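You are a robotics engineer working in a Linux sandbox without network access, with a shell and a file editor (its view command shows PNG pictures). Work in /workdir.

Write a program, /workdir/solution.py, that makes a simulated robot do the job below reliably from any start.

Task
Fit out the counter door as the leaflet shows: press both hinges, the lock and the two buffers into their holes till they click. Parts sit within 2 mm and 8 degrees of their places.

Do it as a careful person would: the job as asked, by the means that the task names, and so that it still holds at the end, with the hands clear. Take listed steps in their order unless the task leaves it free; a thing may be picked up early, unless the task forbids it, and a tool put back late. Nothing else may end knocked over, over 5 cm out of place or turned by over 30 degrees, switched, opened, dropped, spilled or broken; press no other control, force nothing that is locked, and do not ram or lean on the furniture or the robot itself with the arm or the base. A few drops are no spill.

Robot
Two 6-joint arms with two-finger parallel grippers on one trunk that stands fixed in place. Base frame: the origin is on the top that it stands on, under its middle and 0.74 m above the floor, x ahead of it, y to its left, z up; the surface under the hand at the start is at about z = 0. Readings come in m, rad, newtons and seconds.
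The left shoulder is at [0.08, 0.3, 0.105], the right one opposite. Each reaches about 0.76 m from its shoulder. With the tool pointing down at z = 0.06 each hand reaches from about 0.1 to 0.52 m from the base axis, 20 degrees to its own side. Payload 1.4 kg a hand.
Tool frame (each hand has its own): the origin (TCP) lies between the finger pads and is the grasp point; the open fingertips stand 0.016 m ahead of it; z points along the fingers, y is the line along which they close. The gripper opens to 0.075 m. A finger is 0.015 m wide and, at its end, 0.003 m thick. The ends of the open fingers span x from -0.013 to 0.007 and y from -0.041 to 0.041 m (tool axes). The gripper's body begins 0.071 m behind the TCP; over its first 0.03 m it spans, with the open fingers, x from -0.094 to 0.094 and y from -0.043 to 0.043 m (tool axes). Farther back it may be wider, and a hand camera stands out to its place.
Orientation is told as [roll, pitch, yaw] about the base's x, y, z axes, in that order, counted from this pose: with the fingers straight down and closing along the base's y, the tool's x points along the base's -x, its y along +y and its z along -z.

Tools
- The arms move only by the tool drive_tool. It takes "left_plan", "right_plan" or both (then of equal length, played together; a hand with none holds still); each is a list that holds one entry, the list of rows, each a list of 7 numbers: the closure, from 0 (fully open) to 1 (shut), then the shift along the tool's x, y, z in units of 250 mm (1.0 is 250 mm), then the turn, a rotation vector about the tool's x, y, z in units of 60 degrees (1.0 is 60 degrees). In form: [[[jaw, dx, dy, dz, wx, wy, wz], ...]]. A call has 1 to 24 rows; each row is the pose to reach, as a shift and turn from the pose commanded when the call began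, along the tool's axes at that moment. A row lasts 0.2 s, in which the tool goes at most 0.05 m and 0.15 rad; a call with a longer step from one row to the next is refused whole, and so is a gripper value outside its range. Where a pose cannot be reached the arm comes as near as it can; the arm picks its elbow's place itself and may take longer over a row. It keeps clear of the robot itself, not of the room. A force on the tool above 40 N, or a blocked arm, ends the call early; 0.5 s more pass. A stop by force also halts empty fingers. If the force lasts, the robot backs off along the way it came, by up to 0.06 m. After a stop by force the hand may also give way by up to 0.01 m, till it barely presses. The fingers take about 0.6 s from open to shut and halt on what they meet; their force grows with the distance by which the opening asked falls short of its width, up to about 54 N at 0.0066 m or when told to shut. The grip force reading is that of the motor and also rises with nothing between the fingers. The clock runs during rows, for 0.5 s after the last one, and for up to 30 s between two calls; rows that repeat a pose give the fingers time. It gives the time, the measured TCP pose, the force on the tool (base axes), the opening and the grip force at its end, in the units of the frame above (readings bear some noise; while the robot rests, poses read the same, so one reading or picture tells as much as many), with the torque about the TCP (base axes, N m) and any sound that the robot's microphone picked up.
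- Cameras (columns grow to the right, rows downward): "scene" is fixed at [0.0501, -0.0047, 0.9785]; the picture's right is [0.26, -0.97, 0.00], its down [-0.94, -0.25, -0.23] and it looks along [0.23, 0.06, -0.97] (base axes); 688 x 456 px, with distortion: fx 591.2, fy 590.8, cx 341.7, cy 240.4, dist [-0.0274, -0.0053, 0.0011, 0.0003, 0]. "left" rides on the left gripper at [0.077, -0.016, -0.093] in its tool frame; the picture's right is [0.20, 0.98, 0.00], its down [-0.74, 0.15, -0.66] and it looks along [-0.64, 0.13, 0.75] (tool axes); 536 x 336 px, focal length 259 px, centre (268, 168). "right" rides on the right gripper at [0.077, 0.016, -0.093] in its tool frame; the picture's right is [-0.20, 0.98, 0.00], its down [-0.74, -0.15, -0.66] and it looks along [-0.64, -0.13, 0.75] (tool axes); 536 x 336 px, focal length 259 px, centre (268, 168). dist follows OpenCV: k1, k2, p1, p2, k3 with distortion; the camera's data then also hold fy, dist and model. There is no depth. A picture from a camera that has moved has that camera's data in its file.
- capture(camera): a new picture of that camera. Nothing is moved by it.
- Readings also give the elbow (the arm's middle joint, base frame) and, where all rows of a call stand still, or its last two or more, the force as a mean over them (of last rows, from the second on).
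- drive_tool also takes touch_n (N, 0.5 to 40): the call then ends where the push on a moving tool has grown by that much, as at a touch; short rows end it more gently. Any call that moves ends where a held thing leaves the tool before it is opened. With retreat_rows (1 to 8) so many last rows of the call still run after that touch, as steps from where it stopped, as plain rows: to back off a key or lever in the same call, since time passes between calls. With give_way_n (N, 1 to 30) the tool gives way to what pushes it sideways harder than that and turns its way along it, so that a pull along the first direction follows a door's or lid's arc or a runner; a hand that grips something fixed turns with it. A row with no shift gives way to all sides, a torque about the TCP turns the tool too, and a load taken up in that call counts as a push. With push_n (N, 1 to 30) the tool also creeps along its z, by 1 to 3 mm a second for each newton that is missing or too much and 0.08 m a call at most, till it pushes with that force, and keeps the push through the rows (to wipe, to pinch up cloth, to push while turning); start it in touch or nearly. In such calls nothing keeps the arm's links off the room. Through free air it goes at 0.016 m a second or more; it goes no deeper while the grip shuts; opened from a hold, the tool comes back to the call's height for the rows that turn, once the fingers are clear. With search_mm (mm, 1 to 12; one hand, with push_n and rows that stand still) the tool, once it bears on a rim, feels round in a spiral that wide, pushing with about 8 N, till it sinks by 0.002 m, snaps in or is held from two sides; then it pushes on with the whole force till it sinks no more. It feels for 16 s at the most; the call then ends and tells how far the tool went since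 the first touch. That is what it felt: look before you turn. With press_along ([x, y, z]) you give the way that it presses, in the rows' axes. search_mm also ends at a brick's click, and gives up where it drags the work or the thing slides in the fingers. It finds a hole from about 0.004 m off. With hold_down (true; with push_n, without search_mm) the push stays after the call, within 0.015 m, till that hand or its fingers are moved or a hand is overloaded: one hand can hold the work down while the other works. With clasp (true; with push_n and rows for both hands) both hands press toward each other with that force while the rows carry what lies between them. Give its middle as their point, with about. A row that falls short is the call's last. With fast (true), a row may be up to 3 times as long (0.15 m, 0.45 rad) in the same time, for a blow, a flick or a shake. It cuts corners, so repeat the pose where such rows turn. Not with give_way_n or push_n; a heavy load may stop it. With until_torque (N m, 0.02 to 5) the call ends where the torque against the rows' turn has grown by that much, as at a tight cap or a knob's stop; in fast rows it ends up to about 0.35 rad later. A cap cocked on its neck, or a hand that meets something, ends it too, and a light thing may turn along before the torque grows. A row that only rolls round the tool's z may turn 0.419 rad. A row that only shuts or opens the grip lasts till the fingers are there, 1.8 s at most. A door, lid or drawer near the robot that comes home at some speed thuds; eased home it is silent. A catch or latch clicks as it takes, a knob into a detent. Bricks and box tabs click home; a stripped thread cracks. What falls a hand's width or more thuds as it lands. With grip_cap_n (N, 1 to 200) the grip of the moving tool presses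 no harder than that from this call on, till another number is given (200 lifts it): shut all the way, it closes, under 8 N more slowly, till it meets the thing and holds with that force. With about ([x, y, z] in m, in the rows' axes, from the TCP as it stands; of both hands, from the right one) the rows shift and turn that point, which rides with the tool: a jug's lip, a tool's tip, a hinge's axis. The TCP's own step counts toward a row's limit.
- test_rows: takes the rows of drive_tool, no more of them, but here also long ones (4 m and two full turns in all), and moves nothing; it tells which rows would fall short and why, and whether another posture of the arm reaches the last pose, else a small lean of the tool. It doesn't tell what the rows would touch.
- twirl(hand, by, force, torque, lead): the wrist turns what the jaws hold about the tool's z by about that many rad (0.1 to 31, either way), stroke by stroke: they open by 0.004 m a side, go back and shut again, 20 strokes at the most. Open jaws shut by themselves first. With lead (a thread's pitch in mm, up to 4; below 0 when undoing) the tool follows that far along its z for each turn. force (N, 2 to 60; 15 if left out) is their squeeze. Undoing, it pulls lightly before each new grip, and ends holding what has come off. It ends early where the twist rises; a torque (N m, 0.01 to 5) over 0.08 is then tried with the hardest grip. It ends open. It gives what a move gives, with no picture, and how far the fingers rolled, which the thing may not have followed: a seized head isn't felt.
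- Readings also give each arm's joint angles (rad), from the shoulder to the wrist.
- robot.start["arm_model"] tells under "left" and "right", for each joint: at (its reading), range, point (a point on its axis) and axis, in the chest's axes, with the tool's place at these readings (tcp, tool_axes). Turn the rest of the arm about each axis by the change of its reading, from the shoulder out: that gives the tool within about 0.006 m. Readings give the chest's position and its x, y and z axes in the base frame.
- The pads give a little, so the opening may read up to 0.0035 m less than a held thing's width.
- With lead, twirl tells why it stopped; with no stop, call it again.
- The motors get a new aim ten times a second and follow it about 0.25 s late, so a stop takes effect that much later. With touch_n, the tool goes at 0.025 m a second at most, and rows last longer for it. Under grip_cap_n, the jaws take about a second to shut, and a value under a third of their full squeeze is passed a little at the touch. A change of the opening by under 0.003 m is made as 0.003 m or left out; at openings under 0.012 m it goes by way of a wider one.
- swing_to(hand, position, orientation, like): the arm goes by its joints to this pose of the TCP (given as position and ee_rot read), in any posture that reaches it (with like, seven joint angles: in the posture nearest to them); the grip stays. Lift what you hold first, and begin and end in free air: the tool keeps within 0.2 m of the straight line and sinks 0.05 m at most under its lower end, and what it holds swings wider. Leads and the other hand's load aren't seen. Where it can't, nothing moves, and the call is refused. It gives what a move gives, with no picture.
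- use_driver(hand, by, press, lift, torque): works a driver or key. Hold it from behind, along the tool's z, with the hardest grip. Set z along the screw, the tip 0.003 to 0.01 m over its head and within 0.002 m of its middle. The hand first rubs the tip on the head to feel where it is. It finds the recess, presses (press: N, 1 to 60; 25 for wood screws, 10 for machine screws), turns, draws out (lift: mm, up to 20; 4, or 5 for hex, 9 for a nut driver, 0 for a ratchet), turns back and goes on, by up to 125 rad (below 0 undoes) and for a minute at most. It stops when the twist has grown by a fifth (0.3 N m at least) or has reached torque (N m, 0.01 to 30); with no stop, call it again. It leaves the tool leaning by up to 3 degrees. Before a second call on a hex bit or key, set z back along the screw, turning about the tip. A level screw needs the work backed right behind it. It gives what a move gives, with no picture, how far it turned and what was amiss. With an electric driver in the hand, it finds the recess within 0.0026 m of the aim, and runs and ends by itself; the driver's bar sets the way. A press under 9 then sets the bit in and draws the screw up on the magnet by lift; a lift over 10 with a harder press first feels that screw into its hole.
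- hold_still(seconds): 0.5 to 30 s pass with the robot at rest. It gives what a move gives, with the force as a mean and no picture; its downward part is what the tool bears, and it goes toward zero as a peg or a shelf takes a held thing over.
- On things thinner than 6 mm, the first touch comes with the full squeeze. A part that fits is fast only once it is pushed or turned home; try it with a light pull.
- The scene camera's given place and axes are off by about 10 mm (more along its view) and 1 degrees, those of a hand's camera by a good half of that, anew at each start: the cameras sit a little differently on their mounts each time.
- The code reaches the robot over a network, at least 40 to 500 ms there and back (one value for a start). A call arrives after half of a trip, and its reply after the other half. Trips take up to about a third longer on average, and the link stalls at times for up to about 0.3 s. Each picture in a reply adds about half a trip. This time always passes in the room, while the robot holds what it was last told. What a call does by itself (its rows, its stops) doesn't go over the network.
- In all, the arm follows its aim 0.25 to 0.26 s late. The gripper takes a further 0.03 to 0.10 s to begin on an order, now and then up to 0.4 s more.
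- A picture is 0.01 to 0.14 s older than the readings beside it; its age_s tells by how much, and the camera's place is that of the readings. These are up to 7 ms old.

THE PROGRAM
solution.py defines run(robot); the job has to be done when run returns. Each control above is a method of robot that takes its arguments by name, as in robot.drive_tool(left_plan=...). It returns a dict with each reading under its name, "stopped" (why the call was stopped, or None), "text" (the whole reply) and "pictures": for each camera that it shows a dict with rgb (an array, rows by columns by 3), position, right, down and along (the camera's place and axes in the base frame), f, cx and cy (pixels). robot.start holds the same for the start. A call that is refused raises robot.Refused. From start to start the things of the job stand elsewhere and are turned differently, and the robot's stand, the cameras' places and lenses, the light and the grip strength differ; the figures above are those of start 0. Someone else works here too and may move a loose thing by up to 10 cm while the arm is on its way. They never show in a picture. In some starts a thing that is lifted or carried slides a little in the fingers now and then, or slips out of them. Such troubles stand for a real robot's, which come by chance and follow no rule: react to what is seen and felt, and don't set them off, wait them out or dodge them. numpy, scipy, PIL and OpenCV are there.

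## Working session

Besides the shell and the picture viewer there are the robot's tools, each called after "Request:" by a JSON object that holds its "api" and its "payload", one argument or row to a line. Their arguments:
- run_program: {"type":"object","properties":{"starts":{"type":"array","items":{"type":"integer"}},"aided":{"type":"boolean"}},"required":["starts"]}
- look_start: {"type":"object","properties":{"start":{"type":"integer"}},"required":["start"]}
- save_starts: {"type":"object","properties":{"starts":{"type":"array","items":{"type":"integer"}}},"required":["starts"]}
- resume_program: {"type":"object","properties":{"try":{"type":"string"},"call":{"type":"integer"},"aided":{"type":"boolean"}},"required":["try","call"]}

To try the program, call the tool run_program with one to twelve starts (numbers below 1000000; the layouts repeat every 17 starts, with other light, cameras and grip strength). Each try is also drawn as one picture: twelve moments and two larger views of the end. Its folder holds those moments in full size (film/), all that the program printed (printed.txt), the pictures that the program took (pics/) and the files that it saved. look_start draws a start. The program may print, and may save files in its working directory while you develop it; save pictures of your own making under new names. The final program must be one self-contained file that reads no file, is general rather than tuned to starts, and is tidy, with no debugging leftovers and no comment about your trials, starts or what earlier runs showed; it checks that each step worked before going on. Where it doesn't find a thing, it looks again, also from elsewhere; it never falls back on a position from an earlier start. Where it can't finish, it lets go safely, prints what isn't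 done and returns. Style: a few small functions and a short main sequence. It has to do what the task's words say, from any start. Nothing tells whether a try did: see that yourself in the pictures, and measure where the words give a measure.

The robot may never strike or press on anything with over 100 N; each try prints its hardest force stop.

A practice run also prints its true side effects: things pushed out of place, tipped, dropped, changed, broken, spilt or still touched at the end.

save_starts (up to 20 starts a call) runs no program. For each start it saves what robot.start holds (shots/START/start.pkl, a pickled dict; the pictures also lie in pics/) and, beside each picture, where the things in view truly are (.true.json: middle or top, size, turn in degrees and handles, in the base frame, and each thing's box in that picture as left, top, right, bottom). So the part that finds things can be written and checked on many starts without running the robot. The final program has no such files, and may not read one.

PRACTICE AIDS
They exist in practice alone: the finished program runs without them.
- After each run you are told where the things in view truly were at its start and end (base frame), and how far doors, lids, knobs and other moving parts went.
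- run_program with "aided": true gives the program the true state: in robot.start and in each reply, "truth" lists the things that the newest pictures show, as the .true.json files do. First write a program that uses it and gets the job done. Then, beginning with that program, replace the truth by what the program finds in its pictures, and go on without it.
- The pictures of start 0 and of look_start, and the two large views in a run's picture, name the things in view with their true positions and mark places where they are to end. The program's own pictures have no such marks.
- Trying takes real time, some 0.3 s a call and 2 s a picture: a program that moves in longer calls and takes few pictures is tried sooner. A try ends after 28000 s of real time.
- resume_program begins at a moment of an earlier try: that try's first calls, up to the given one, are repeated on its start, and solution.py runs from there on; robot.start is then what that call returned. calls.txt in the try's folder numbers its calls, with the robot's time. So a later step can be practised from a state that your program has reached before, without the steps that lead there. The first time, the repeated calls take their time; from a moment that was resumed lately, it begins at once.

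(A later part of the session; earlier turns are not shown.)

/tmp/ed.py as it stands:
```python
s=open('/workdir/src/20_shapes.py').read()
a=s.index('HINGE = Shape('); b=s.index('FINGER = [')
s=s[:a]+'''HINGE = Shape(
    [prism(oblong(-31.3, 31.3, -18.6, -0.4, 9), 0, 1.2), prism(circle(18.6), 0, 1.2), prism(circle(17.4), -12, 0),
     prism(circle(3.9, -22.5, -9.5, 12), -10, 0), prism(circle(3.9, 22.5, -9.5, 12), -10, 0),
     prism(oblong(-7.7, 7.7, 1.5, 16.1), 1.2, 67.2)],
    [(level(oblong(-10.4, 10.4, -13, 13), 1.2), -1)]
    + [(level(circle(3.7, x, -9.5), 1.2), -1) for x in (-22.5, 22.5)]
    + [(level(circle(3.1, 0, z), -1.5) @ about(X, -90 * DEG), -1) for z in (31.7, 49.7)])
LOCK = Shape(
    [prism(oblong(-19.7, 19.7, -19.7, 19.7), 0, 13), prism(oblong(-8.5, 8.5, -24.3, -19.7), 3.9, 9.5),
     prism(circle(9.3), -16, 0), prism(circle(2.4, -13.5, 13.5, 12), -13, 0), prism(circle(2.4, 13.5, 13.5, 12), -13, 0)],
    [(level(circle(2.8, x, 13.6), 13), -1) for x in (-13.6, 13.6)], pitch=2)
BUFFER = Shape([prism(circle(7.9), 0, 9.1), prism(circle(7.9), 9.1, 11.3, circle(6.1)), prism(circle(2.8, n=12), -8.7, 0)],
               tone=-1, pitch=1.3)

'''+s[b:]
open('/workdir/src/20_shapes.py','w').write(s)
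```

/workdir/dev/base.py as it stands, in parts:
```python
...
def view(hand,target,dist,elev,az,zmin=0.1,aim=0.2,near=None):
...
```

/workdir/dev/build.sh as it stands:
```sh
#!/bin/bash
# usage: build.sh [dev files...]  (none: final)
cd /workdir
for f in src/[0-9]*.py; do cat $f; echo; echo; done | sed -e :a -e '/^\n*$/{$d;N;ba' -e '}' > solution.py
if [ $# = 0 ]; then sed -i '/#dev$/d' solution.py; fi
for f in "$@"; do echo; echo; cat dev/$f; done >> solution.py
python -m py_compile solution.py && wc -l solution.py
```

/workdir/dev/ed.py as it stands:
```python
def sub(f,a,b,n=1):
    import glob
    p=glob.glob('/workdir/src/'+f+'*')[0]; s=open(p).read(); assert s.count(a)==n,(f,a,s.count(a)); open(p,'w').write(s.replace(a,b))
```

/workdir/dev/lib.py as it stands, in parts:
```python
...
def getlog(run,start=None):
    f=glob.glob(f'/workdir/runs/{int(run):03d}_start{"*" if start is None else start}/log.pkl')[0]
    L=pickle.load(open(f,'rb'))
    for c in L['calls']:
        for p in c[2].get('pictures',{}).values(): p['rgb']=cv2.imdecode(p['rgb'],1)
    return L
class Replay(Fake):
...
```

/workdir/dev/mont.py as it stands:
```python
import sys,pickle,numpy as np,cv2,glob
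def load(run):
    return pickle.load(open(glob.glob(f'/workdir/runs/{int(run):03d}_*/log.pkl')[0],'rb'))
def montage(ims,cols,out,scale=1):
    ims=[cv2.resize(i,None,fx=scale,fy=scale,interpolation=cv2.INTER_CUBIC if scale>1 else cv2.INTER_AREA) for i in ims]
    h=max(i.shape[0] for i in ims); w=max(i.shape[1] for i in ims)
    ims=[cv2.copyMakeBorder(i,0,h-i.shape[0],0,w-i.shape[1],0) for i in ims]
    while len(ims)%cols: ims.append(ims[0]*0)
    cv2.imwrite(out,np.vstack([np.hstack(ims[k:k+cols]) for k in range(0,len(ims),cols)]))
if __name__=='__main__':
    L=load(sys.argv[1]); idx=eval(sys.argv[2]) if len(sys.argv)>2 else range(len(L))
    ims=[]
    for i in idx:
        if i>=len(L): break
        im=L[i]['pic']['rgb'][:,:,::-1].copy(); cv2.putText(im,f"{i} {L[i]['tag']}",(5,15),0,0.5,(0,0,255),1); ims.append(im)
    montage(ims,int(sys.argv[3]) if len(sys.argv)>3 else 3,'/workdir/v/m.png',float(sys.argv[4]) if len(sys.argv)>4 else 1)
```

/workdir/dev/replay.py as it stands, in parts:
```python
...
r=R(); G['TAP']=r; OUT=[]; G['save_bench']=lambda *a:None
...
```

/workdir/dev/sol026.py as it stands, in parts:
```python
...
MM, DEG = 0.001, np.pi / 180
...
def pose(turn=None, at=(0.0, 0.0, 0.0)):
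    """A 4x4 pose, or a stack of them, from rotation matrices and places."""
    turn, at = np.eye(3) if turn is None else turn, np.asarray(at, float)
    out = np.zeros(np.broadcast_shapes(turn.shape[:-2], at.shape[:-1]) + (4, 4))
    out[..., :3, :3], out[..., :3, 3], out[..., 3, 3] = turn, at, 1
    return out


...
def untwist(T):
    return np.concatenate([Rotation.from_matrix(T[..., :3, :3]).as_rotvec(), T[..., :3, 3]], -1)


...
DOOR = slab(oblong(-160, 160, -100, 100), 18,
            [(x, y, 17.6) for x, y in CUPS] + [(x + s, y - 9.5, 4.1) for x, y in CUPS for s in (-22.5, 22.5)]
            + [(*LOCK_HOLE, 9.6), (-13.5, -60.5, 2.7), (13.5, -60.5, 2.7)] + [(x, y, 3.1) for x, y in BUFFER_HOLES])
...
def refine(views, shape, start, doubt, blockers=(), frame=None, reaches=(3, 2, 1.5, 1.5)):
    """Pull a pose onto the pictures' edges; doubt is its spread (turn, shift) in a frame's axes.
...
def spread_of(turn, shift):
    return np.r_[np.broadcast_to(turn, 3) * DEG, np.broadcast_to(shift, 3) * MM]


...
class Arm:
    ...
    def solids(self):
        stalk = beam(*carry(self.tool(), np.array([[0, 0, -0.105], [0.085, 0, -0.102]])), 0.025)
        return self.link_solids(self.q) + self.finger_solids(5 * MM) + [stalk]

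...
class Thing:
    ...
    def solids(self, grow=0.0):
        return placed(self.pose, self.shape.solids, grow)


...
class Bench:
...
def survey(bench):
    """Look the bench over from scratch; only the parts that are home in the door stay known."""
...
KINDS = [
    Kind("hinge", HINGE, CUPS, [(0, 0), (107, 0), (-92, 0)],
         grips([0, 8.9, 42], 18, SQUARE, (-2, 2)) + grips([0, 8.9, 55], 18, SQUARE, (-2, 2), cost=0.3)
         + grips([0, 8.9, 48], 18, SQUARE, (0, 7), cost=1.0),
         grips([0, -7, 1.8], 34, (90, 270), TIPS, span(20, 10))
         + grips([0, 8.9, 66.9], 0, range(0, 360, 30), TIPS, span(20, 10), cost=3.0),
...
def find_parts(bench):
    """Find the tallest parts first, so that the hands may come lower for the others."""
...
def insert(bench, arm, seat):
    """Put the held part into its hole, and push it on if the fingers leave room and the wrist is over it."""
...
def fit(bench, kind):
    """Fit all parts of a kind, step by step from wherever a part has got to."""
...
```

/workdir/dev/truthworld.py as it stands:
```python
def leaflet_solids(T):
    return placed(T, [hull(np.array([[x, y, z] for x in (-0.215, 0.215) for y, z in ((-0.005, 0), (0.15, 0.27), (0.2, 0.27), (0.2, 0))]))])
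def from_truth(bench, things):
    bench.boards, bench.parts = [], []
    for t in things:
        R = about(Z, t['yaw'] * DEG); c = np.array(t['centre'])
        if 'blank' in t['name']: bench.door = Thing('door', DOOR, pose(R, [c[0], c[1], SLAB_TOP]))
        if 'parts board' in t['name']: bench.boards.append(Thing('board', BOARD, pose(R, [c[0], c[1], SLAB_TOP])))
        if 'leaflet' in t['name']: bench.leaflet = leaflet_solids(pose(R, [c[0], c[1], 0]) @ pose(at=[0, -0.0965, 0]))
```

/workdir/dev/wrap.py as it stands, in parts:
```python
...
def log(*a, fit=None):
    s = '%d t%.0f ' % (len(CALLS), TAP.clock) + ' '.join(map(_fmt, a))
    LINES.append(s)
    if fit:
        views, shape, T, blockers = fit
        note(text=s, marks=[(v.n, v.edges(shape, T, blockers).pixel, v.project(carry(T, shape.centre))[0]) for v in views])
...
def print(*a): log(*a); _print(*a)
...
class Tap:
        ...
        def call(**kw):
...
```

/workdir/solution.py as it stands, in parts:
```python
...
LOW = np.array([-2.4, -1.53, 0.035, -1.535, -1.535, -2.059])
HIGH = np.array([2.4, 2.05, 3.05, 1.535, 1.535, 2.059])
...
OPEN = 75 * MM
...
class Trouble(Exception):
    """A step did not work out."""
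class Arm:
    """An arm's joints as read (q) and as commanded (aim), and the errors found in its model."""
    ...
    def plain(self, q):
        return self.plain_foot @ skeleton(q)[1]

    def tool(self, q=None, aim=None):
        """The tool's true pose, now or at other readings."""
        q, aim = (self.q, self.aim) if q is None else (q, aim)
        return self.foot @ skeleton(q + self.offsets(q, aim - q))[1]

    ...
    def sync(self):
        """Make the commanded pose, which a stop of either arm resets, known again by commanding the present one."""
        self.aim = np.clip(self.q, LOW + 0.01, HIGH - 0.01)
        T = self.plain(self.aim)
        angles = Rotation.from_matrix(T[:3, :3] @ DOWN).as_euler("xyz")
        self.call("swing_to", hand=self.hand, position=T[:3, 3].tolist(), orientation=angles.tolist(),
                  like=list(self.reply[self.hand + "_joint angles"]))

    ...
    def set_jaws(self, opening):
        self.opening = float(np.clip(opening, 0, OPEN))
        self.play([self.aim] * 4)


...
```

```bash
cd /workdir; grep -n -B14 -A3 'afresh' runs/026_start81/log.txt | cut -c1-220; echo; grep -n -B6 -A40 'Trying again: stopped' runs/026_start73/log.txt | cut -c1-200; cat dev/fits.py
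```

```text
36-181 t478   door 0.77 159 [ 1.5 -0.3 -0. ]
37-181 t478   fit [-0.  -0.4  0.   4.1 14.  14.3]
38-185 t500   hop [-0.4 -0.7 -6.3] [0.0, 0.9, -0.5]
39-186 t506    sunk [ -1.5  -0.2 -10.2]
40-190 t523     !  snap
41-191 t524   firm [ 0.6 -0.4 -0.1  0.2  1.3 -0.2] F[-0.4, 0.4, 19.9] heard: snap
42-203 t550   home? 0.60 [ 0.568 -0.302 -0.085  0.438  0.324 -0.563]
43-203 t550 plan hinge
44-203 t550 pick hinge left cost 3.0 tilts -15 -15 0.032
45-209 t564   see part 0.58 [ 0.484 -0.814 -0.851]
46-212 t579   there [ 0.131  0.211 -0.151 -0.284  0.367 -0.069] [-1.5, 0.4, -0.2]
47-216 t585   in hand 0 [0.424 0.156 0.447] [ 0.028  0.    -0.028 -0.58  -0.219 -0.476] 0.0172
48-220 t595   in hand 0 [0.324 0.237 0.457] [ 0.042 -0.009 -0.035  0.33  -0.373  0.284] 0.0172
49-220 t595   door 0.31 73 [-2.5  0.8 -0.1]
50:220 t595 Looking afresh: the door is not where it was
51-332 t858   peak hinge [ 0.352 -0.008  0.028] 0.33
52-345 t907    stage 0.53 [356.3 -12.5  49. ] tilt 7
53-345 t907   inspect hinge [ 0.356 -0.012  0.049] tilt 7 0.53 [  0.5   0.4   0.4 166.3 157.3 210.5]

70-311 t889 pick hinge left cost 10.6 tilts -15 -15 0.032
71-318 t907   see part 0.39 [-0.312  0.71   0.748]
72-321 t922   there [ 0.  -0.1  0.3  0.2 -0.4  1.2] [0.6, -0.5, -0.3]
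73-325 t928   in hand 0 [0.34  0.334 0.382] [-0.018  0.009  0.025  0.345  0.116  0.292] 0.0144
74-325 t928   lay [ 0.196 -0.055  0.031] tilt 0
75-327 t935     ! stopped in row 15 (left hand): the held thing left the tool; the commanded pose is now the measured one 
76:328 t936 Trying again: stopped in row 15 (left hand): the held thing left the tool; the commanded pose is now the measured one
77-343 t974    stage 0.10 [239.7 -12.2  28.2] tilt 107
78-343 t974   inspect hinge [ 0.24  -0.012  0.028] tilt 107 0.1 [  0.1   0.1   0.1 198.3 174.9 153.3]
79-355 t1002   peak hinge [ 0.392 -0.012  0.028] 0.33
80-355 t1002   peak hinge [ 0.444 -0.012  0.01 ] 0.15
81-355 t1002   peak hinge [ 0.14  -0.204  0.01 ] 0.12
82-365 t1024    stage 0.50 [400.4 -15.8  35.4] tilt 93
83-365 t1024    stage 0.50 [400.4 -15.8  35.4] tilt 93
84-365 t1024   inspect hinge [ 0.4   -0.016  0.035] tilt 93 0.5 [  0.4   0.5   0.4 195.2 231.7 208.2]
85-365 t1024 plan hinge
86-365 t1024 pick hinge right cost 27.3 tilts -12 -105 0.032
87-370 t1066   see part 0.36 [-0.218  0.13  -0.01 ]
88-374 t1087   there [-0.2  0.1 -0.1  1.   1.5 -0.1] [1.2, 0.7, 0.8]
89-378 t1093   in hand 0 [0.24  0.202 0.28 ] [-0.003  0.016  0.017  0.445  0.097  0.39 ] 0.0173
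90-378 t1093   lay [ 0.205 -0.081  0.038] tilt 92
91-381 t1101   in hand 2 [0.104 0.236 0.459] [-0.  -9.7  0.  -0.1  0.   1.6] 0.0173
92-393 t1127    stage 0.49 [195.2 -48.5  35.6] tilt 92
93-393 t1127    stage 0.49 [195.2 -48.5  35.6] tilt 92
94-393 t1127   inspect hinge [ 0.195 -0.049  0.036] tilt 92 0.49 [  0.4   0.4   0.4 191.6 194.8 226.3]
95-393 t1127 plan hinge
96-393 t1127 pick hinge left cost 17.1 tilts -47 45 0.032
97-399 t1172   see part 0.40 [-0.65  -0.405 -0.867]
98-402 t1187   there [ 0.1 -0.1  0.  -1.3 -0.1 -0.4] [0.4, -0.2, -0.2]
99-406 t1194   in hand 0 [0.429 0.186 0.444] [-0.006  0.022 -0.011 -0.223  0.169 -0.183] 0.0173
100-406 t1194   lay [ 0.195 -0.055  0.031] tilt 0
101-410 t1203   in hand 0 [0.28  0.34  0.483] [ 0.002  0.002  0.01   0.227 -0.027  0.192] 0.0173
102-426 t1244    stage 0.60 [193.4 -51.   57.2] tilt 1
103-426 t1244   inspect hinge [ 0.194 -0.051  0.057] tilt 0 0.6 [  0.5   0.5   0.5 199.3 186.5 180.8]
104-426 t1244 plan hinge
105-426 t1244 pick hinge right cost 2.7 tilts -15 -15 0.032
106-430 t1257   see part 0.55 [-0.37   0.294  0.051]
107-432 t1267   there [ 0.2 -0.1  0.1 -0.3  1.  -0.6] [0.4, 0.9, 0.0]
108-436 t1273   in hand 0 [0.461 0.224 0.461] [ 0.035  0.021  0.007 -0.14  -0.165 -0.119] 0.0173
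109-439 t1280   in hand 0 [0.468 0.203 0.47 ] [ 0.027  0.008  0.006 -0.122 -0.155 -0.109] 0.0173
110-439 t1280   door 0.81 154 [-0.   1.3 -0.1]
111-439 t1280   fit [ 0.  -0.4  0.2  3.1  0.1 28.4]
112-442 t1298   gauge [-0.011 -0.732  0.898] 5 [0.4, -1.5, 1.8]
113-444 t1300   in hand 0 [0.469 0.238 0.491] [-0.    -0.007  0.009  0.175  0.053  0.155] 0.0173
114-444 t1300   door 0.83 121 [-0.1  1.5  0.2]
115-444 t1300   fit [-0.  -0.2  0.1  3.6 11.2 15. ]
116-448 t1323   hop [-1.6 -0.9  0.2] [1.1, -0.5, 4.3]
# usage: fits.py RUN START half call-range...   shows logged fits
from lib import *
f=f'/workdir/runs/{int(sys.argv[1]):03d}_start{sys.argv[2]}/log.pkl'; L=pickle.load(open(f,'rb')); half=int(sys.argv[3]); ims=[]
R=[list(map(int,a.split('-'))) for a in sys.argv[4:]]
for N in L['notes']:
    if 'marks' not in N or not any(r[0]<=N['call']<=r[-1] for r in R): continue
    if (' door ' in N['text'])!=(half==0): continue
    for n,px,c in N['marks']:
        im=cv2.imdecode(list(L['calls'][n][2]['pictures'].values())[0]['rgb'],1)[:,:,::-1]; im=(255*(im/255.)**0.6).astype('u1'); o=np.zeros(2); sc=1
        if half: o=c.round()-half; sc=130/half; im=cv2.resize(cv2.warpAffine(im,np.array([[1,0,-o[0]],[0,1,-o[1]]],float),(2*half,2*half)),(260,260),interpolation=cv2.INTER_CUBIC)
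        im=np.ascontiguousarray(im)
        for p in px: cv2.circle(im,tuple((((p-o+.5)*sc-.5)*16).astype(int)),10,(0,255,0),-1,16,4)
        w=N['text'].split(); ims.append(text(im,' '.join([w[0]]+w[2:5])))
montage(ims[:30],6 if half else 3,'../v/m.png'); print(len(ims))
```

View /workdir/runs/026_start75/film.png

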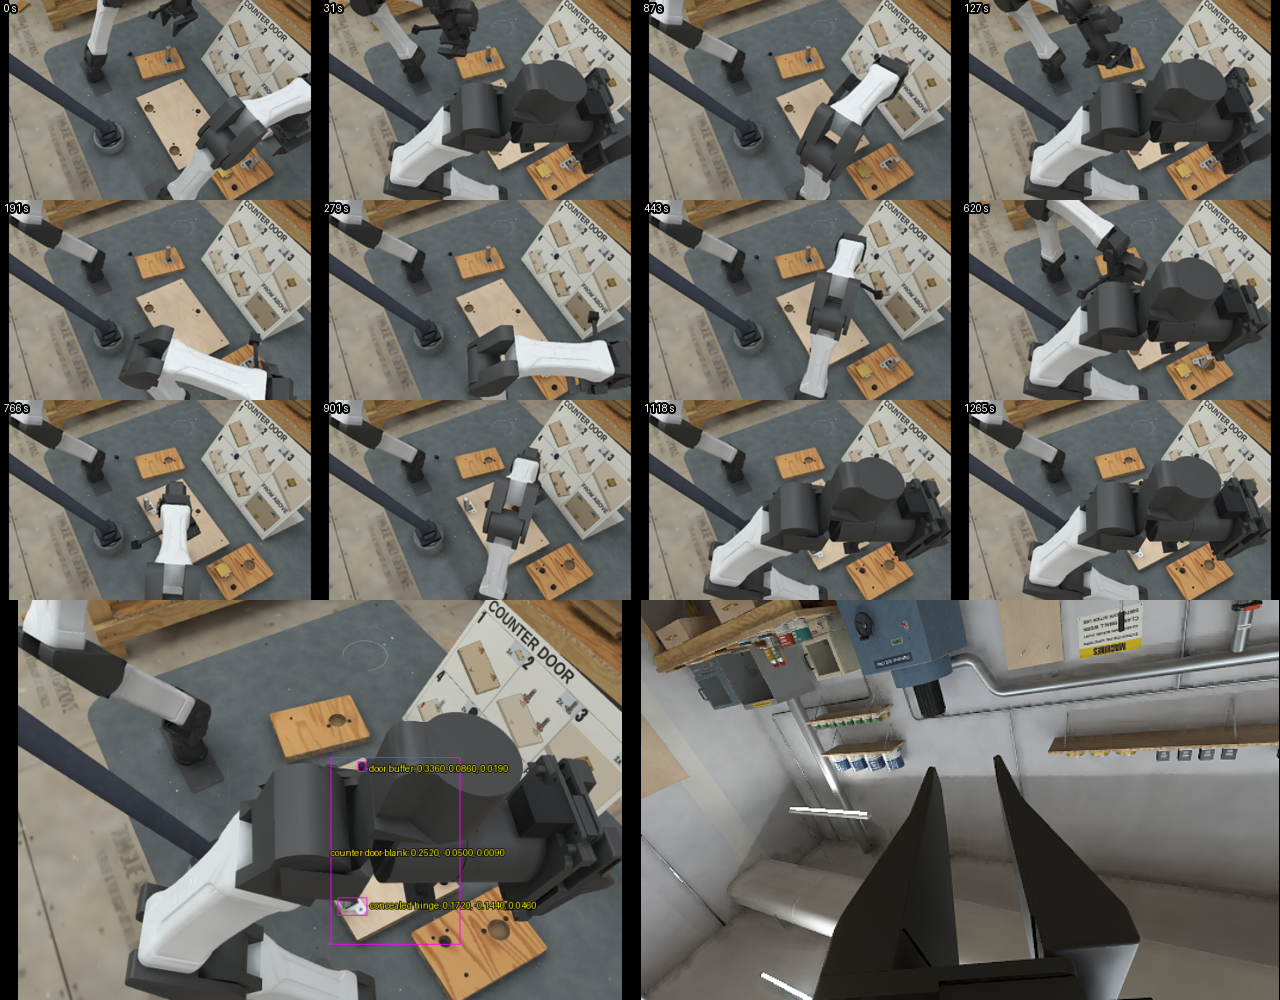

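```bash
cd /workdir; grep -n 'snap\|home?' runs/026_start75/log.txt | cut -c1-160; grep -n ' door ' runs/026_start81/log.txt | cut -c1-100; cd dev; python fits.py 26 81 0 170-230 340-480
```

```text
57:275 t652     !  snap
58:276 t653   firm [ 0.   0.5  0.  -0.5 -2.5 -0.4] F[-0.1, 1.3, 18.8] heard: snap
59:287 t672   home? 0.54 [-0.2  0.1  0.3  0.3 -1.3 -0.8]
74:319 t782     !  snap
75:320 t783   firm [-0.512 -0.697  0.343  0.221  0.649  0.126] F[-0.7, 0.8, 18.9] heard: snap
76:332 t808   home? 0.72 [ 0.274 -0.03   0.171  0.149 -0.441  0.452]
91:360 t900     !  snap
92:361 t901   firm [-0.098 -0.034 -0.536 -0.814 -0.756 -0.746] F[-0.9, -0.3, 20.7] heard: snap
93:372 t920   home? 0.65 [-0.157  0.093 -0.173 -0.229 -0.601 -0.563]
109:404 t1022     !  snap
110:414 t1038   home? 0.90 [ 0.057 -0.051  0.003  0.017 -0.411 -0.657]
137:487 t1232     !  snap
138:488 t1233   press left 0.0 tilt -20 [-0.  -1.2 -0.1  0.9 -0.8  0. ] F[-1.4, 1.1, 12.3] heard: snap
139:499 t1253   home? 0.72 [-0.041 -0.047 -0.006  0.611 -0.371 -0.144]
32:174 t448   door 0.78 205 [-0.353  0.314 -0.076]
36:181 t478   door 0.77 159 [ 1.5 -0.3 -0. ]
49:220 t595   door 0.31 73 [-2.5  0.8 -0.1]
50:220 t595 Looking afresh: the door is not where it was
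68:384 t1029   door 0.80 145 [0.211 0.104 0.113]
74:407 t1115   door 0.77 139 [ 0.709  0.719 -0.035]
96:469 t1316   door 0.78 147 [ 1.  -0.4 -0.1]
100:475 t1341   door 0.76 132 [ 1.1 -0.6  0.1]
113:513 t1459   door 0.76 84 [ 0.5  1.5 -0.1]
117:519 t1483   door 0.72 64 [0.1 1.7 0.1]
139:592 t1698   door 0.78 41 [0.48  0.219 0.001]
143:599 t1727   door 0.69 38 [ 1.1 -0.4  0. ]
147:606 t1752   door 0.73 36 [0.888 0.247 0.001]
151:613 t1778   door 0.74 36 [ 0.445 -0.625 -0.003]
155:619 t1802   door 0.72 40 [1.4 0.2 0. ]
160:632 t1846   door 0.77 81 [ 0.449 -0.879 -0.081]
7
```

View /workdir/v/m.png

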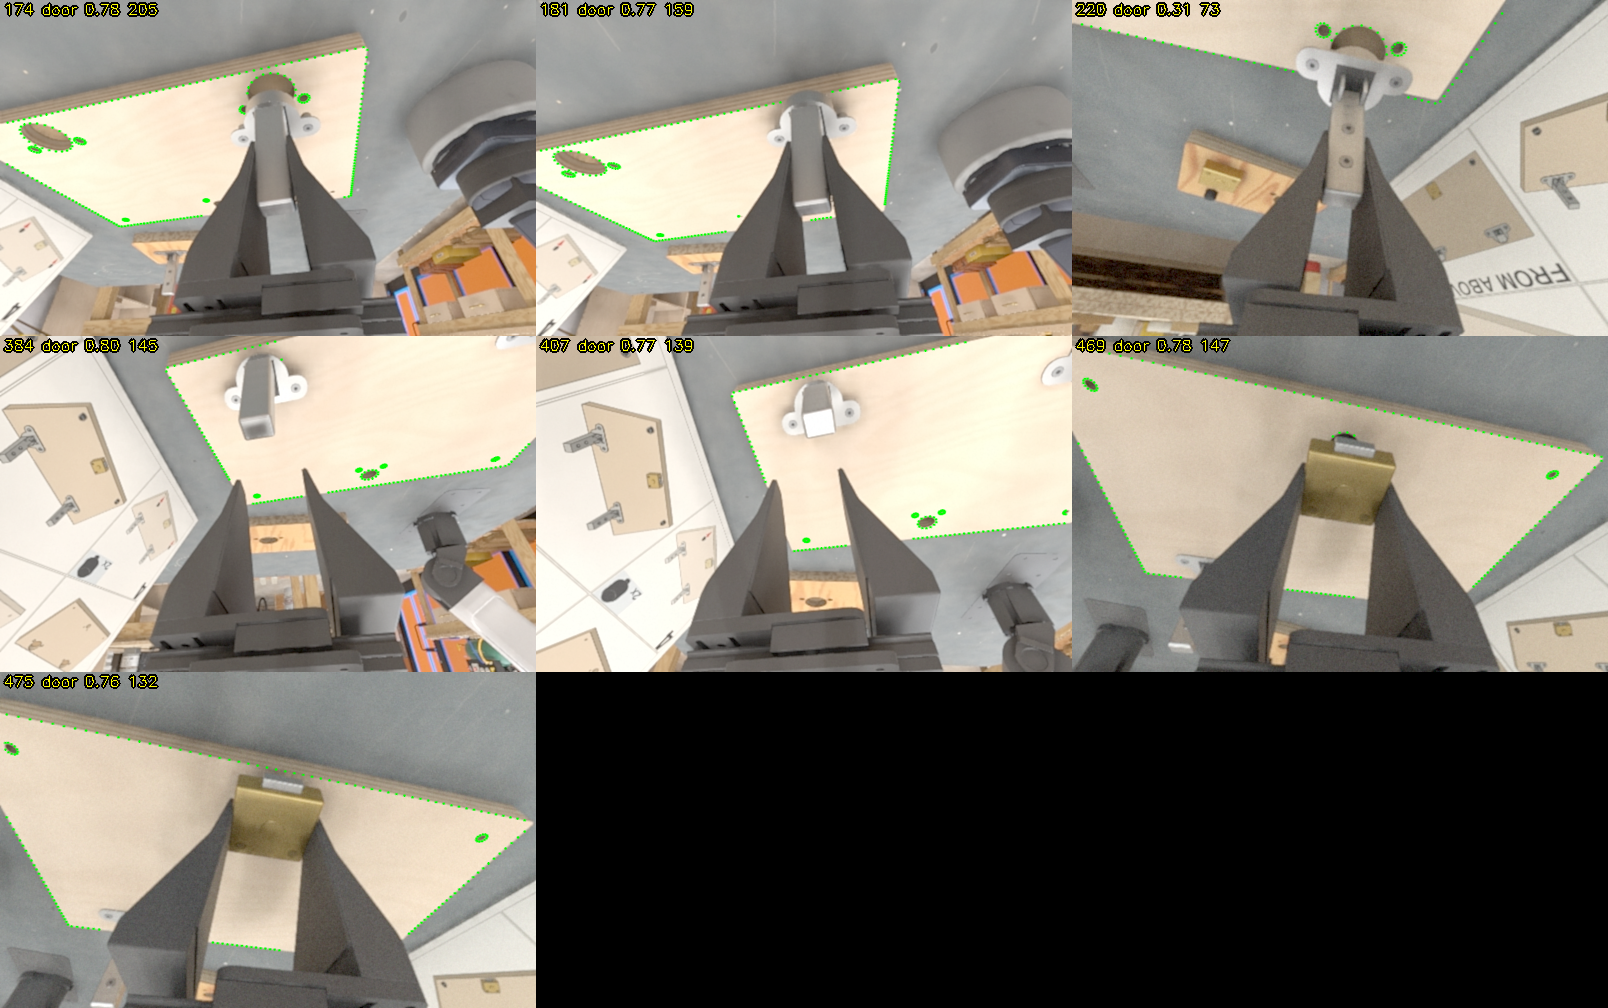

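```bash
cd /workdir/dev; cat replay.py; cat > t65.py <<'E'
from lib import *
L=getlog(26,81); r=Replay(L); b=Bench(r)
_see=see_hole
def see_hole(bench,view,spot):
    blockers, hole = [solid for part in bench.parts for solid in part.solids(MM)], bench.door.pose @ spot
    for d in (spread_of([0.2, 0.2, 2], [4, 4, 0.7]),spread_of([0.6, 0.6, 2], [4, 4, 2]),spread_of([1.5, 1.5, 2], [4, 4, 4])):
        T, score, count = refine([view], DOOR, bench.door.pose, d, blockers, pose(at=hole[:3, 3]), (10, 7, 5, 3, 2, 1.5))
        print(r.n,'%.2f %d'%(score,count),untwist(inv(hole)@T@spot)/spread_of(1,1),flush=True)
    print(view.arm.hand,view.q/DEG,view.aim/DEG,view.arm.errors)
    return _see(bench,view,spot)
survey(b); find_parts(b)
print(np.array([v.q/DEG for v in b.views if v.arm.hand=='left']).round())
try: fit(b,KINDS[0])
except Lost: pass
E
time python t65.py
```

```text
# usage: replay.py RUN START [last call]  - replays a run with its own solution, dumping states to /tmp/rp_RUN_START.pkl
import sys,pickle,os,glob,cv2,numpy as np
run,st=int(sys.argv[1]),sys.argv[2]; last=int(sys.argv[3]) if len(sys.argv)>3 else 10**9
D=f'/workdir/runs/{run:03d}_start{st}'; L=pickle.load(open(D+'/log.pkl','rb'))
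src=[f for f in (D+'/solution.py',f'/workdir/dev/sol{run:03d}.py') if os.path.exists(f)][0]
G={}; exec(compile(open(src).read(),src,'exec'),G); os.makedirs('/tmp/rp',exist_ok=True); os.chdir('/tmp/rp')
class R:
    class Refused(Exception): pass
    start=L['start']; n=0; clock=0
    def __getattr__(s,name):
        def call(**kw):
            if s.n>=min(len(L['calls']),last): raise EOFError
            c=L['calls'][s.n]; s.n+=1; G['CALLS'].append(c); assert c[0]==name,(s.n,c[0],name)
            if 'refused' in c[2]: raise s.Refused(c[2]['refused'])
            return dict(c[2],pictures={k:dict(p,rgb=cv2.imdecode(p['rgb'],1)) for k,p in c[2]['pictures'].items()})
        return call
r=R(); G['TAP']=r; OUT=[]; G['save_bench']=lambda *a:None
def vd(v): return dict(v.__dict__,arm=v.arm.hand,rgb=None)
_s=G['Arm'].settle
def settle(a,T,*k,**kw):
    n=r.n; q0,aim0=a.q,a.aim
    _s(a,T,*k,**kw); OUT.append(dict(what='settle',n0=n,n=r.n,hand=a.hand,T=T,goal=a.solve(T),q0=q0,aim0=aim0,q=a.q,aim=a.aim,tool=a.tool(),at_goal=a.tool(a.solve(T),a.solve(T)),errors=a.errors))
G['Arm'].settle=settle
_h=G['see_in_hand']
def sih(b,a,v):
    p=a.load; e=dict(what='hand',n=v.n,name=p.name,view=vd(v),tool=a.tool(),grasp=p.grasp.copy(),blockers=b.blockers(p),width=a.width,door=b.door.pose,parts=[(x.name,x.pose) for x in b.parts]); OUT.append(e)
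    _h(b,a,v); e['in_hand']=p.in_hand
G['see_in_hand']=sih
_p=G['see_part']
def sp(b,p,v):
    e=dict(what='part',n=v.n,name=p.name,view=vd(v),pose=p.pose,blockers=b.blockers(p),door=b.door.pose,boards=[x.pose for x in b.boards]); OUT.append(e); _p(b,p,v); e['fit']=p.pose
G['see_part']=sp
_o=G['see_hole']
def sh(b,v,spot):
    e=dict(what='hole',n=v.n,view=vd(v),spot=spot,door=b.door.pose,parts=[(x.name,x.pose) for x in b.parts]); OUT.append(e); e['fit']=_o(b,v,spot); return e['fit']
G['see_hole']=sh
G['withdraw_']=G['withdraw']
try: G['_run'](r)
except EOFError: pass
except AssertionError as e: print('diverged',e)
pickle.dump(OUT,open(f'/tmp/rp_{run}_{st}.pkl','wb')); print(st,'replayed',r.n,len(OUT))
[[  16.  -48.  126.   82.   26. -114.]
 [ -22.   -5.   97.   75.   28.  -79.]
 [ -89.   -5.  104.   79.  -40.   98.]
 [  17.  -37.  138.   82.   53.  -20.]
 [ -46.  -19.  103.   75.    7. -107.]
 [ -44.   -8.   94.   84.    7.   73.]
 [ -76.    9.   88.   85.  -22.  -34.]
 [ -95.    3.  107.   80.  -37.   92.]
 [-104.  -39.  142.   62.  -45.  114.]
 [  24.    2.   93.   78.   30.  -66.]
 [  34.  -31.  131.   53.   33. -111.]
 [  71.  -20.  127.   84.   42.  -49.]
 [ -32.   -6.  111.   84.  -27.  102.]
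 [  -5.    4.   97.   79.   -1.  101.]
 [   2.  -17.  115.   64.    4.   55.]
 [  10.  -18.  116.   65.    6. -106.]
 [  17.  -11.  126.   74.  -14.  -81.]
 [  63.   -8.  135.   64.   19.  -40.]
 [  30.  -14.  124.   78.   16.  108.]]Traceback (most recent call last):
  File "/workdir/dev/t65.py", line 13, in <module>
    try: fit(b,KINDS[0])
         ~~~^^^^^^^^^^^^
  File "/workdir/src/90_main.py", line 85, in fit
    bring(bench, plan) if plan else press(bench, part)
    ~~~~~^^^^^^^^^^^^^
  File "/workdir/src/90_main.py", line 28, in bring
    insert(bench, arm, seat)
    ~~~~~~^^^^^^^^^^^^^^^^^^
  File "/workdir/src/80_handle.py", line 209, in insert
    log("  firm", untwist(inv(seat) @ arm.tool() @ part.in_hand) / spread_of(1, 1), said(arm))  #dev
                                                                                    ^^^^
NameError: name 'said' is not defined

real	1m15.155s
user	1m39.581s
sys	0m2.784s
```

```bash
cd /workdir/dev; sed -i 's/^survey(b); find_parts(b)/import lib; lib.see_hole=see_hole; lib.said=lambda a:""\nsurvey(b); find_parts(b)/; s/^print(np.array.*//' t65.py; time python t65.py
```

```text
174 0.78 205 [-0.02 -0.13 -0.06  0.29 -0.37 -0.08]
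174 0.78 206 [-0.07 -0.22 -0.03  0.12 -0.25  0.15]
174 0.78 206 [-0.07 -0.24 -0.01  0.07 -0.2   0.23]
right [ 65.45  -4.59 115.24  54.8   -9.69 -32.62] [ 65.6   -5.69 115.81  54.13  -9.24 -32.14] [-0.05  0.01  0.08  0.62  0.15 -0.45  0.27 -2.68  0.   -0.1  -0.01 -1.19 -0.56 -0.31 -1.07 -0.02  0.03  0.48 -0.82  0.18 -0.66 -0.41 -0.74  0.51 -2.58]
181 0.77 159 [-0.1  -0.11 -0.27 -1.41  0.62 -0.  ]
181 0.79 159 [-0.23 -0.27 -0.18 -1.76  0.83  0.34]
181 0.79 159 [-0.25 -0.31 -0.16 -1.83  0.89  0.43]
right [ 63.65  -6.59 120.52  51.92 -10.99 -34.25] [ 63.92  -7.63 119.09  52.6  -10.63 -34.07] [-0.05  0.01  0.08  0.62  0.15 -0.45  0.27 -2.68  0.   -0.1  -0.01 -1.19 -0.56 -0.31 -1.07 -0.02  0.03  0.48 -0.82  0.18 -0.66 -0.41 -0.74  0.51 -2.58]
220 0.31 73 [-0.    0.   -0.54  2.3  -1.04 -0.09]
220 0.35 73 [-0.05  0.   -0.01  2.08 -1.72 -0.88]
220 0.60 73 [-0.26 -0.44  0.    2.35 -0.03 -4.03]
left [-46.02  32.25  68.1   65.46  10.32  33.67] [-46.15  33.51  66.71  66.26  10.94  34.7 ] [-0.3  -0.13 -0.33  0.52 -0.47 -0.87 -0.86  0.84 -0.01 -0.1   1.25 -0.48  1.08 -0.08 -1.16 -0.12 -0.03 -0.48 -1.15 -1.31 -1.11 -1.21 -0.11  0.65 -0.01]
real	1m20.945s
user	1m47.658s
sys	0m2.994s
```

```bash
cd /workdir; python - <<'E'
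import sys,re; sys.path.insert(0,'dev')
from ed import sub
sub('80','''    T, score, count = refine([view], DOOR, bench.door.pose, spread_of([0.2, 0.2, 2], [4, 4, 0.7]), blockers,
                             pose(at=hole[:3, 3]), (10, 7, 5, 3, 2, 1.5))
''','''    tight, loose = (refine([view], DOOR, bench.door.pose, spread_of([tilt, tilt, 2], [4, 4, sag]), blockers,
                           pose(at=hole[:3, 3]), (10, 7, 5, 3, 2, 1.5)) for tilt, sag in ((0.2, 0.7), (1.5, 5)))
    T, score, count = loose if loose.score > tight.score + 0.15 else tight
''')
sub('80','''log("  door %.2f %d" % (score, count)''','''log("  door %.2f %d" % (score, count), "%.2f %.2f" % (tight.score, loose.score)''')
E
grep -h ' door 0\.' runs/02[346]_start*/log.txt | awk '{print substr($4,1,3)}' | sort | uniq -c; grep ' door 0\.[0-5]' runs/02[346]_start*/log.txt | cut -c1-120; grep -h 'see part 0\.' runs/02[346]_start*/log.txt | awk '{print substr($5,1,3)}' | sort | uniq -c;  grep 'see part 0\.[0-3]' runs/02[346]_start*/log.txt | cut -c1-120; grep -B8 -A12 'buffer is not where' runs/026_start73/log.txt | cut -c1-200
```

```text
      1 0.3
      4 0.5
     25 0.6
    138 0.7
    166 0.8
      5 0.9
runs/023_start64/log.txt:352 t967   door 0.57 67 [1. 1. 0.]
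runs/024_start52/log.txt:264 t708   door 0.56 72 [-0.5  1.2  0.1]
runs/024_start52/log.txt:271 t731   door 0.59 81 [-0.663  0.754 -0.025]
runs/024_start97/log.txt:284 t814   door 0.59 70 [-0.51   0.657 -0.128]
runs/026_start81/log.txt:220 t595   door 0.31 73 [-2.5  0.8 -0.1]
      2 0.0
      2 0.1
      3 0.3
     12 0.4
     35 0.5
     56 0.6
     78 0.7
     62 0.8
runs/023_start66/log.txt:467 t1402   see part 0.07 [-4.1  4.1 -4. ]
runs/024_start51/log.txt:384 t1061   see part 0.08 [ 1.2  4.8 -0.5]
runs/024_start97/log.txt:432 t1236   see part 0.19 [ 3.2 -3.5  2.3]
runs/026_start73/log.txt:318 t907   see part 0.39 [-0.312  0.71   0.748]
runs/026_start73/log.txt:370 t1066   see part 0.36 [-0.218  0.13  -0.01 ]
runs/026_start73/log.txt:558 t1673   see part 0.18 [-5.5  1.6 -1.2]
runs/026_start81/log.txt:384 t1029   see part 0.35 [1.4 0.2 0.8]
537 t1598   fit [-0.  -0.3  0.1  1.5 -1.1 23.1]
541 t1621   gauge [0.1 0.4 3.8] 9 [-1.1, -0.2, 0.1]
543 t1622   in hand 1 [0.577 0.749 0.738] [ 0.   0.   0.  -2.7 -0.4  2.9] 0.0143
543 t1622   door 0.82 54 [ 1.9  1.3 -0.1]
543 t1622   fit [ -0.7   0.7   0.3  -0.5 -10.8   9.6]
547 t1645   hop [-0.2  0.9 -3.8] [0.4, -0.3, 0.3]
548 t1651    sunk [ 0.2  0.8 -5.4]
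558 t1673   see part 0.18 [-5.5  1.6 -1.2]
558 t1673 Trying again: the buffer is not where it was
569 t1697    stage 0.63 [104.2  15.1  25.7] tilt 91
569 t1697    stage 0.63 [104.2  15.1  25.7] tilt 91
569 t1697   inspect buffer [0.104 0.015 0.026] tilt 91 0.63 [ 0.5  0.6  0.6 58.2 52.4 55.8]
569 t1697 plan buffer
569 t1697 pick buffer right cost 21.4 tilts -44 -135 0.030
577 t1728   see part 0.78 [0.2 1.2 0.9]
581 t1748   there [ 0.328  0.108 -0.162  0.84  -0.675 -0.75 ] [0.3, 0.2, 0.0]
585 t1754   in hand 0 [0.409 0.047 0.444] [ 0.001  0.003 -0.001  0.256 -0.055  0.215] 0.0143
585 t1754   lay [ 0.265 -0.047  0.027] tilt 90
588 t1760   in hand 0 [0.387 0.186 0.526] [-0.    -0.001  0.     0.202  0.006  0.171] 0.0143
601 t1789    stage 0.82 [265.7 -44.8  25.6] tilt 90
601 t1789   inspect buffer [ 0.266 -0.045  0.026] tilt 90 0.82 [ 0.7  0.7  0.6 57.5 55.8 54.9]
```

```bash
cd /workdir; python - <<'E'
import sys,re; sys.path.insert(0,'dev')
from ed import sub
sub('80','''        if score < 0.35:
            raise Trouble(f"the {part.name} is not where it was")''','''        if score < 0.28:
            raise Trouble(f"the {part.name} is not where it was")''')
E
cat > dev/stress.py <<'E'
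# ======== dev: let go of parts on purpose in mid-carry, to practise the recovery
DROPS = {'hinge': 1, 'lock': 2, 'buffer': 1}
_travel, _play = Bench.travel, Arm.play
def travel(self, arm, goal):
    arm.drop = bool(arm.load) and arm.holds and DROPS[arm.load.name] > 0 and np.abs(goal - arm.q).max() > 0.3
    try: _travel(self, arm, goal)
    finally: arm.drop = False
def play(self, aims, **options):
    if not getattr(self, 'drop', False): return _play(self, aims, **options)
    self.drop = False; DROPS[self.load.name] -= 1
    rng = np.random.default_rng(int(abs(self.q[0]) * 1e6)); aims = aims[:-5]; k = int(rng.integers(1, max(len(aims), 2)))
    if k > 20: _play(self, aims[:k - 12]); aims, k = aims[k - 12:], 12
    chunk = np.clip(aims[:k + 2], LOW, HIGH); moves = untwist(inv(self.plain(self.aim)) @ self.plain(chunk))
    rows = [[1 if n < k else 1 - (self.width + 0.008) / OPEN, *(m[3:] / 0.25).tolist(), *(m[:3] / (60 * DEG)).tolist()] for n, m in enumerate(moves)]
    self.call('drive_tool', **{self.hand + '_plan': [rows]}); self.aim = chunk[-1]
    self.set_jaws(self.width + 0.008); self.set_jaws(0); self.sync()
    log('DROP', self.load.name, self.tool()[:3, 3])
    return 'let go on purpose'
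Bench.travel, Arm.play = travel, play
E
dev/build.sh wrap.py stress.py; cp solution.py dev/sol027.py
```

```text
1928 solution.py
```

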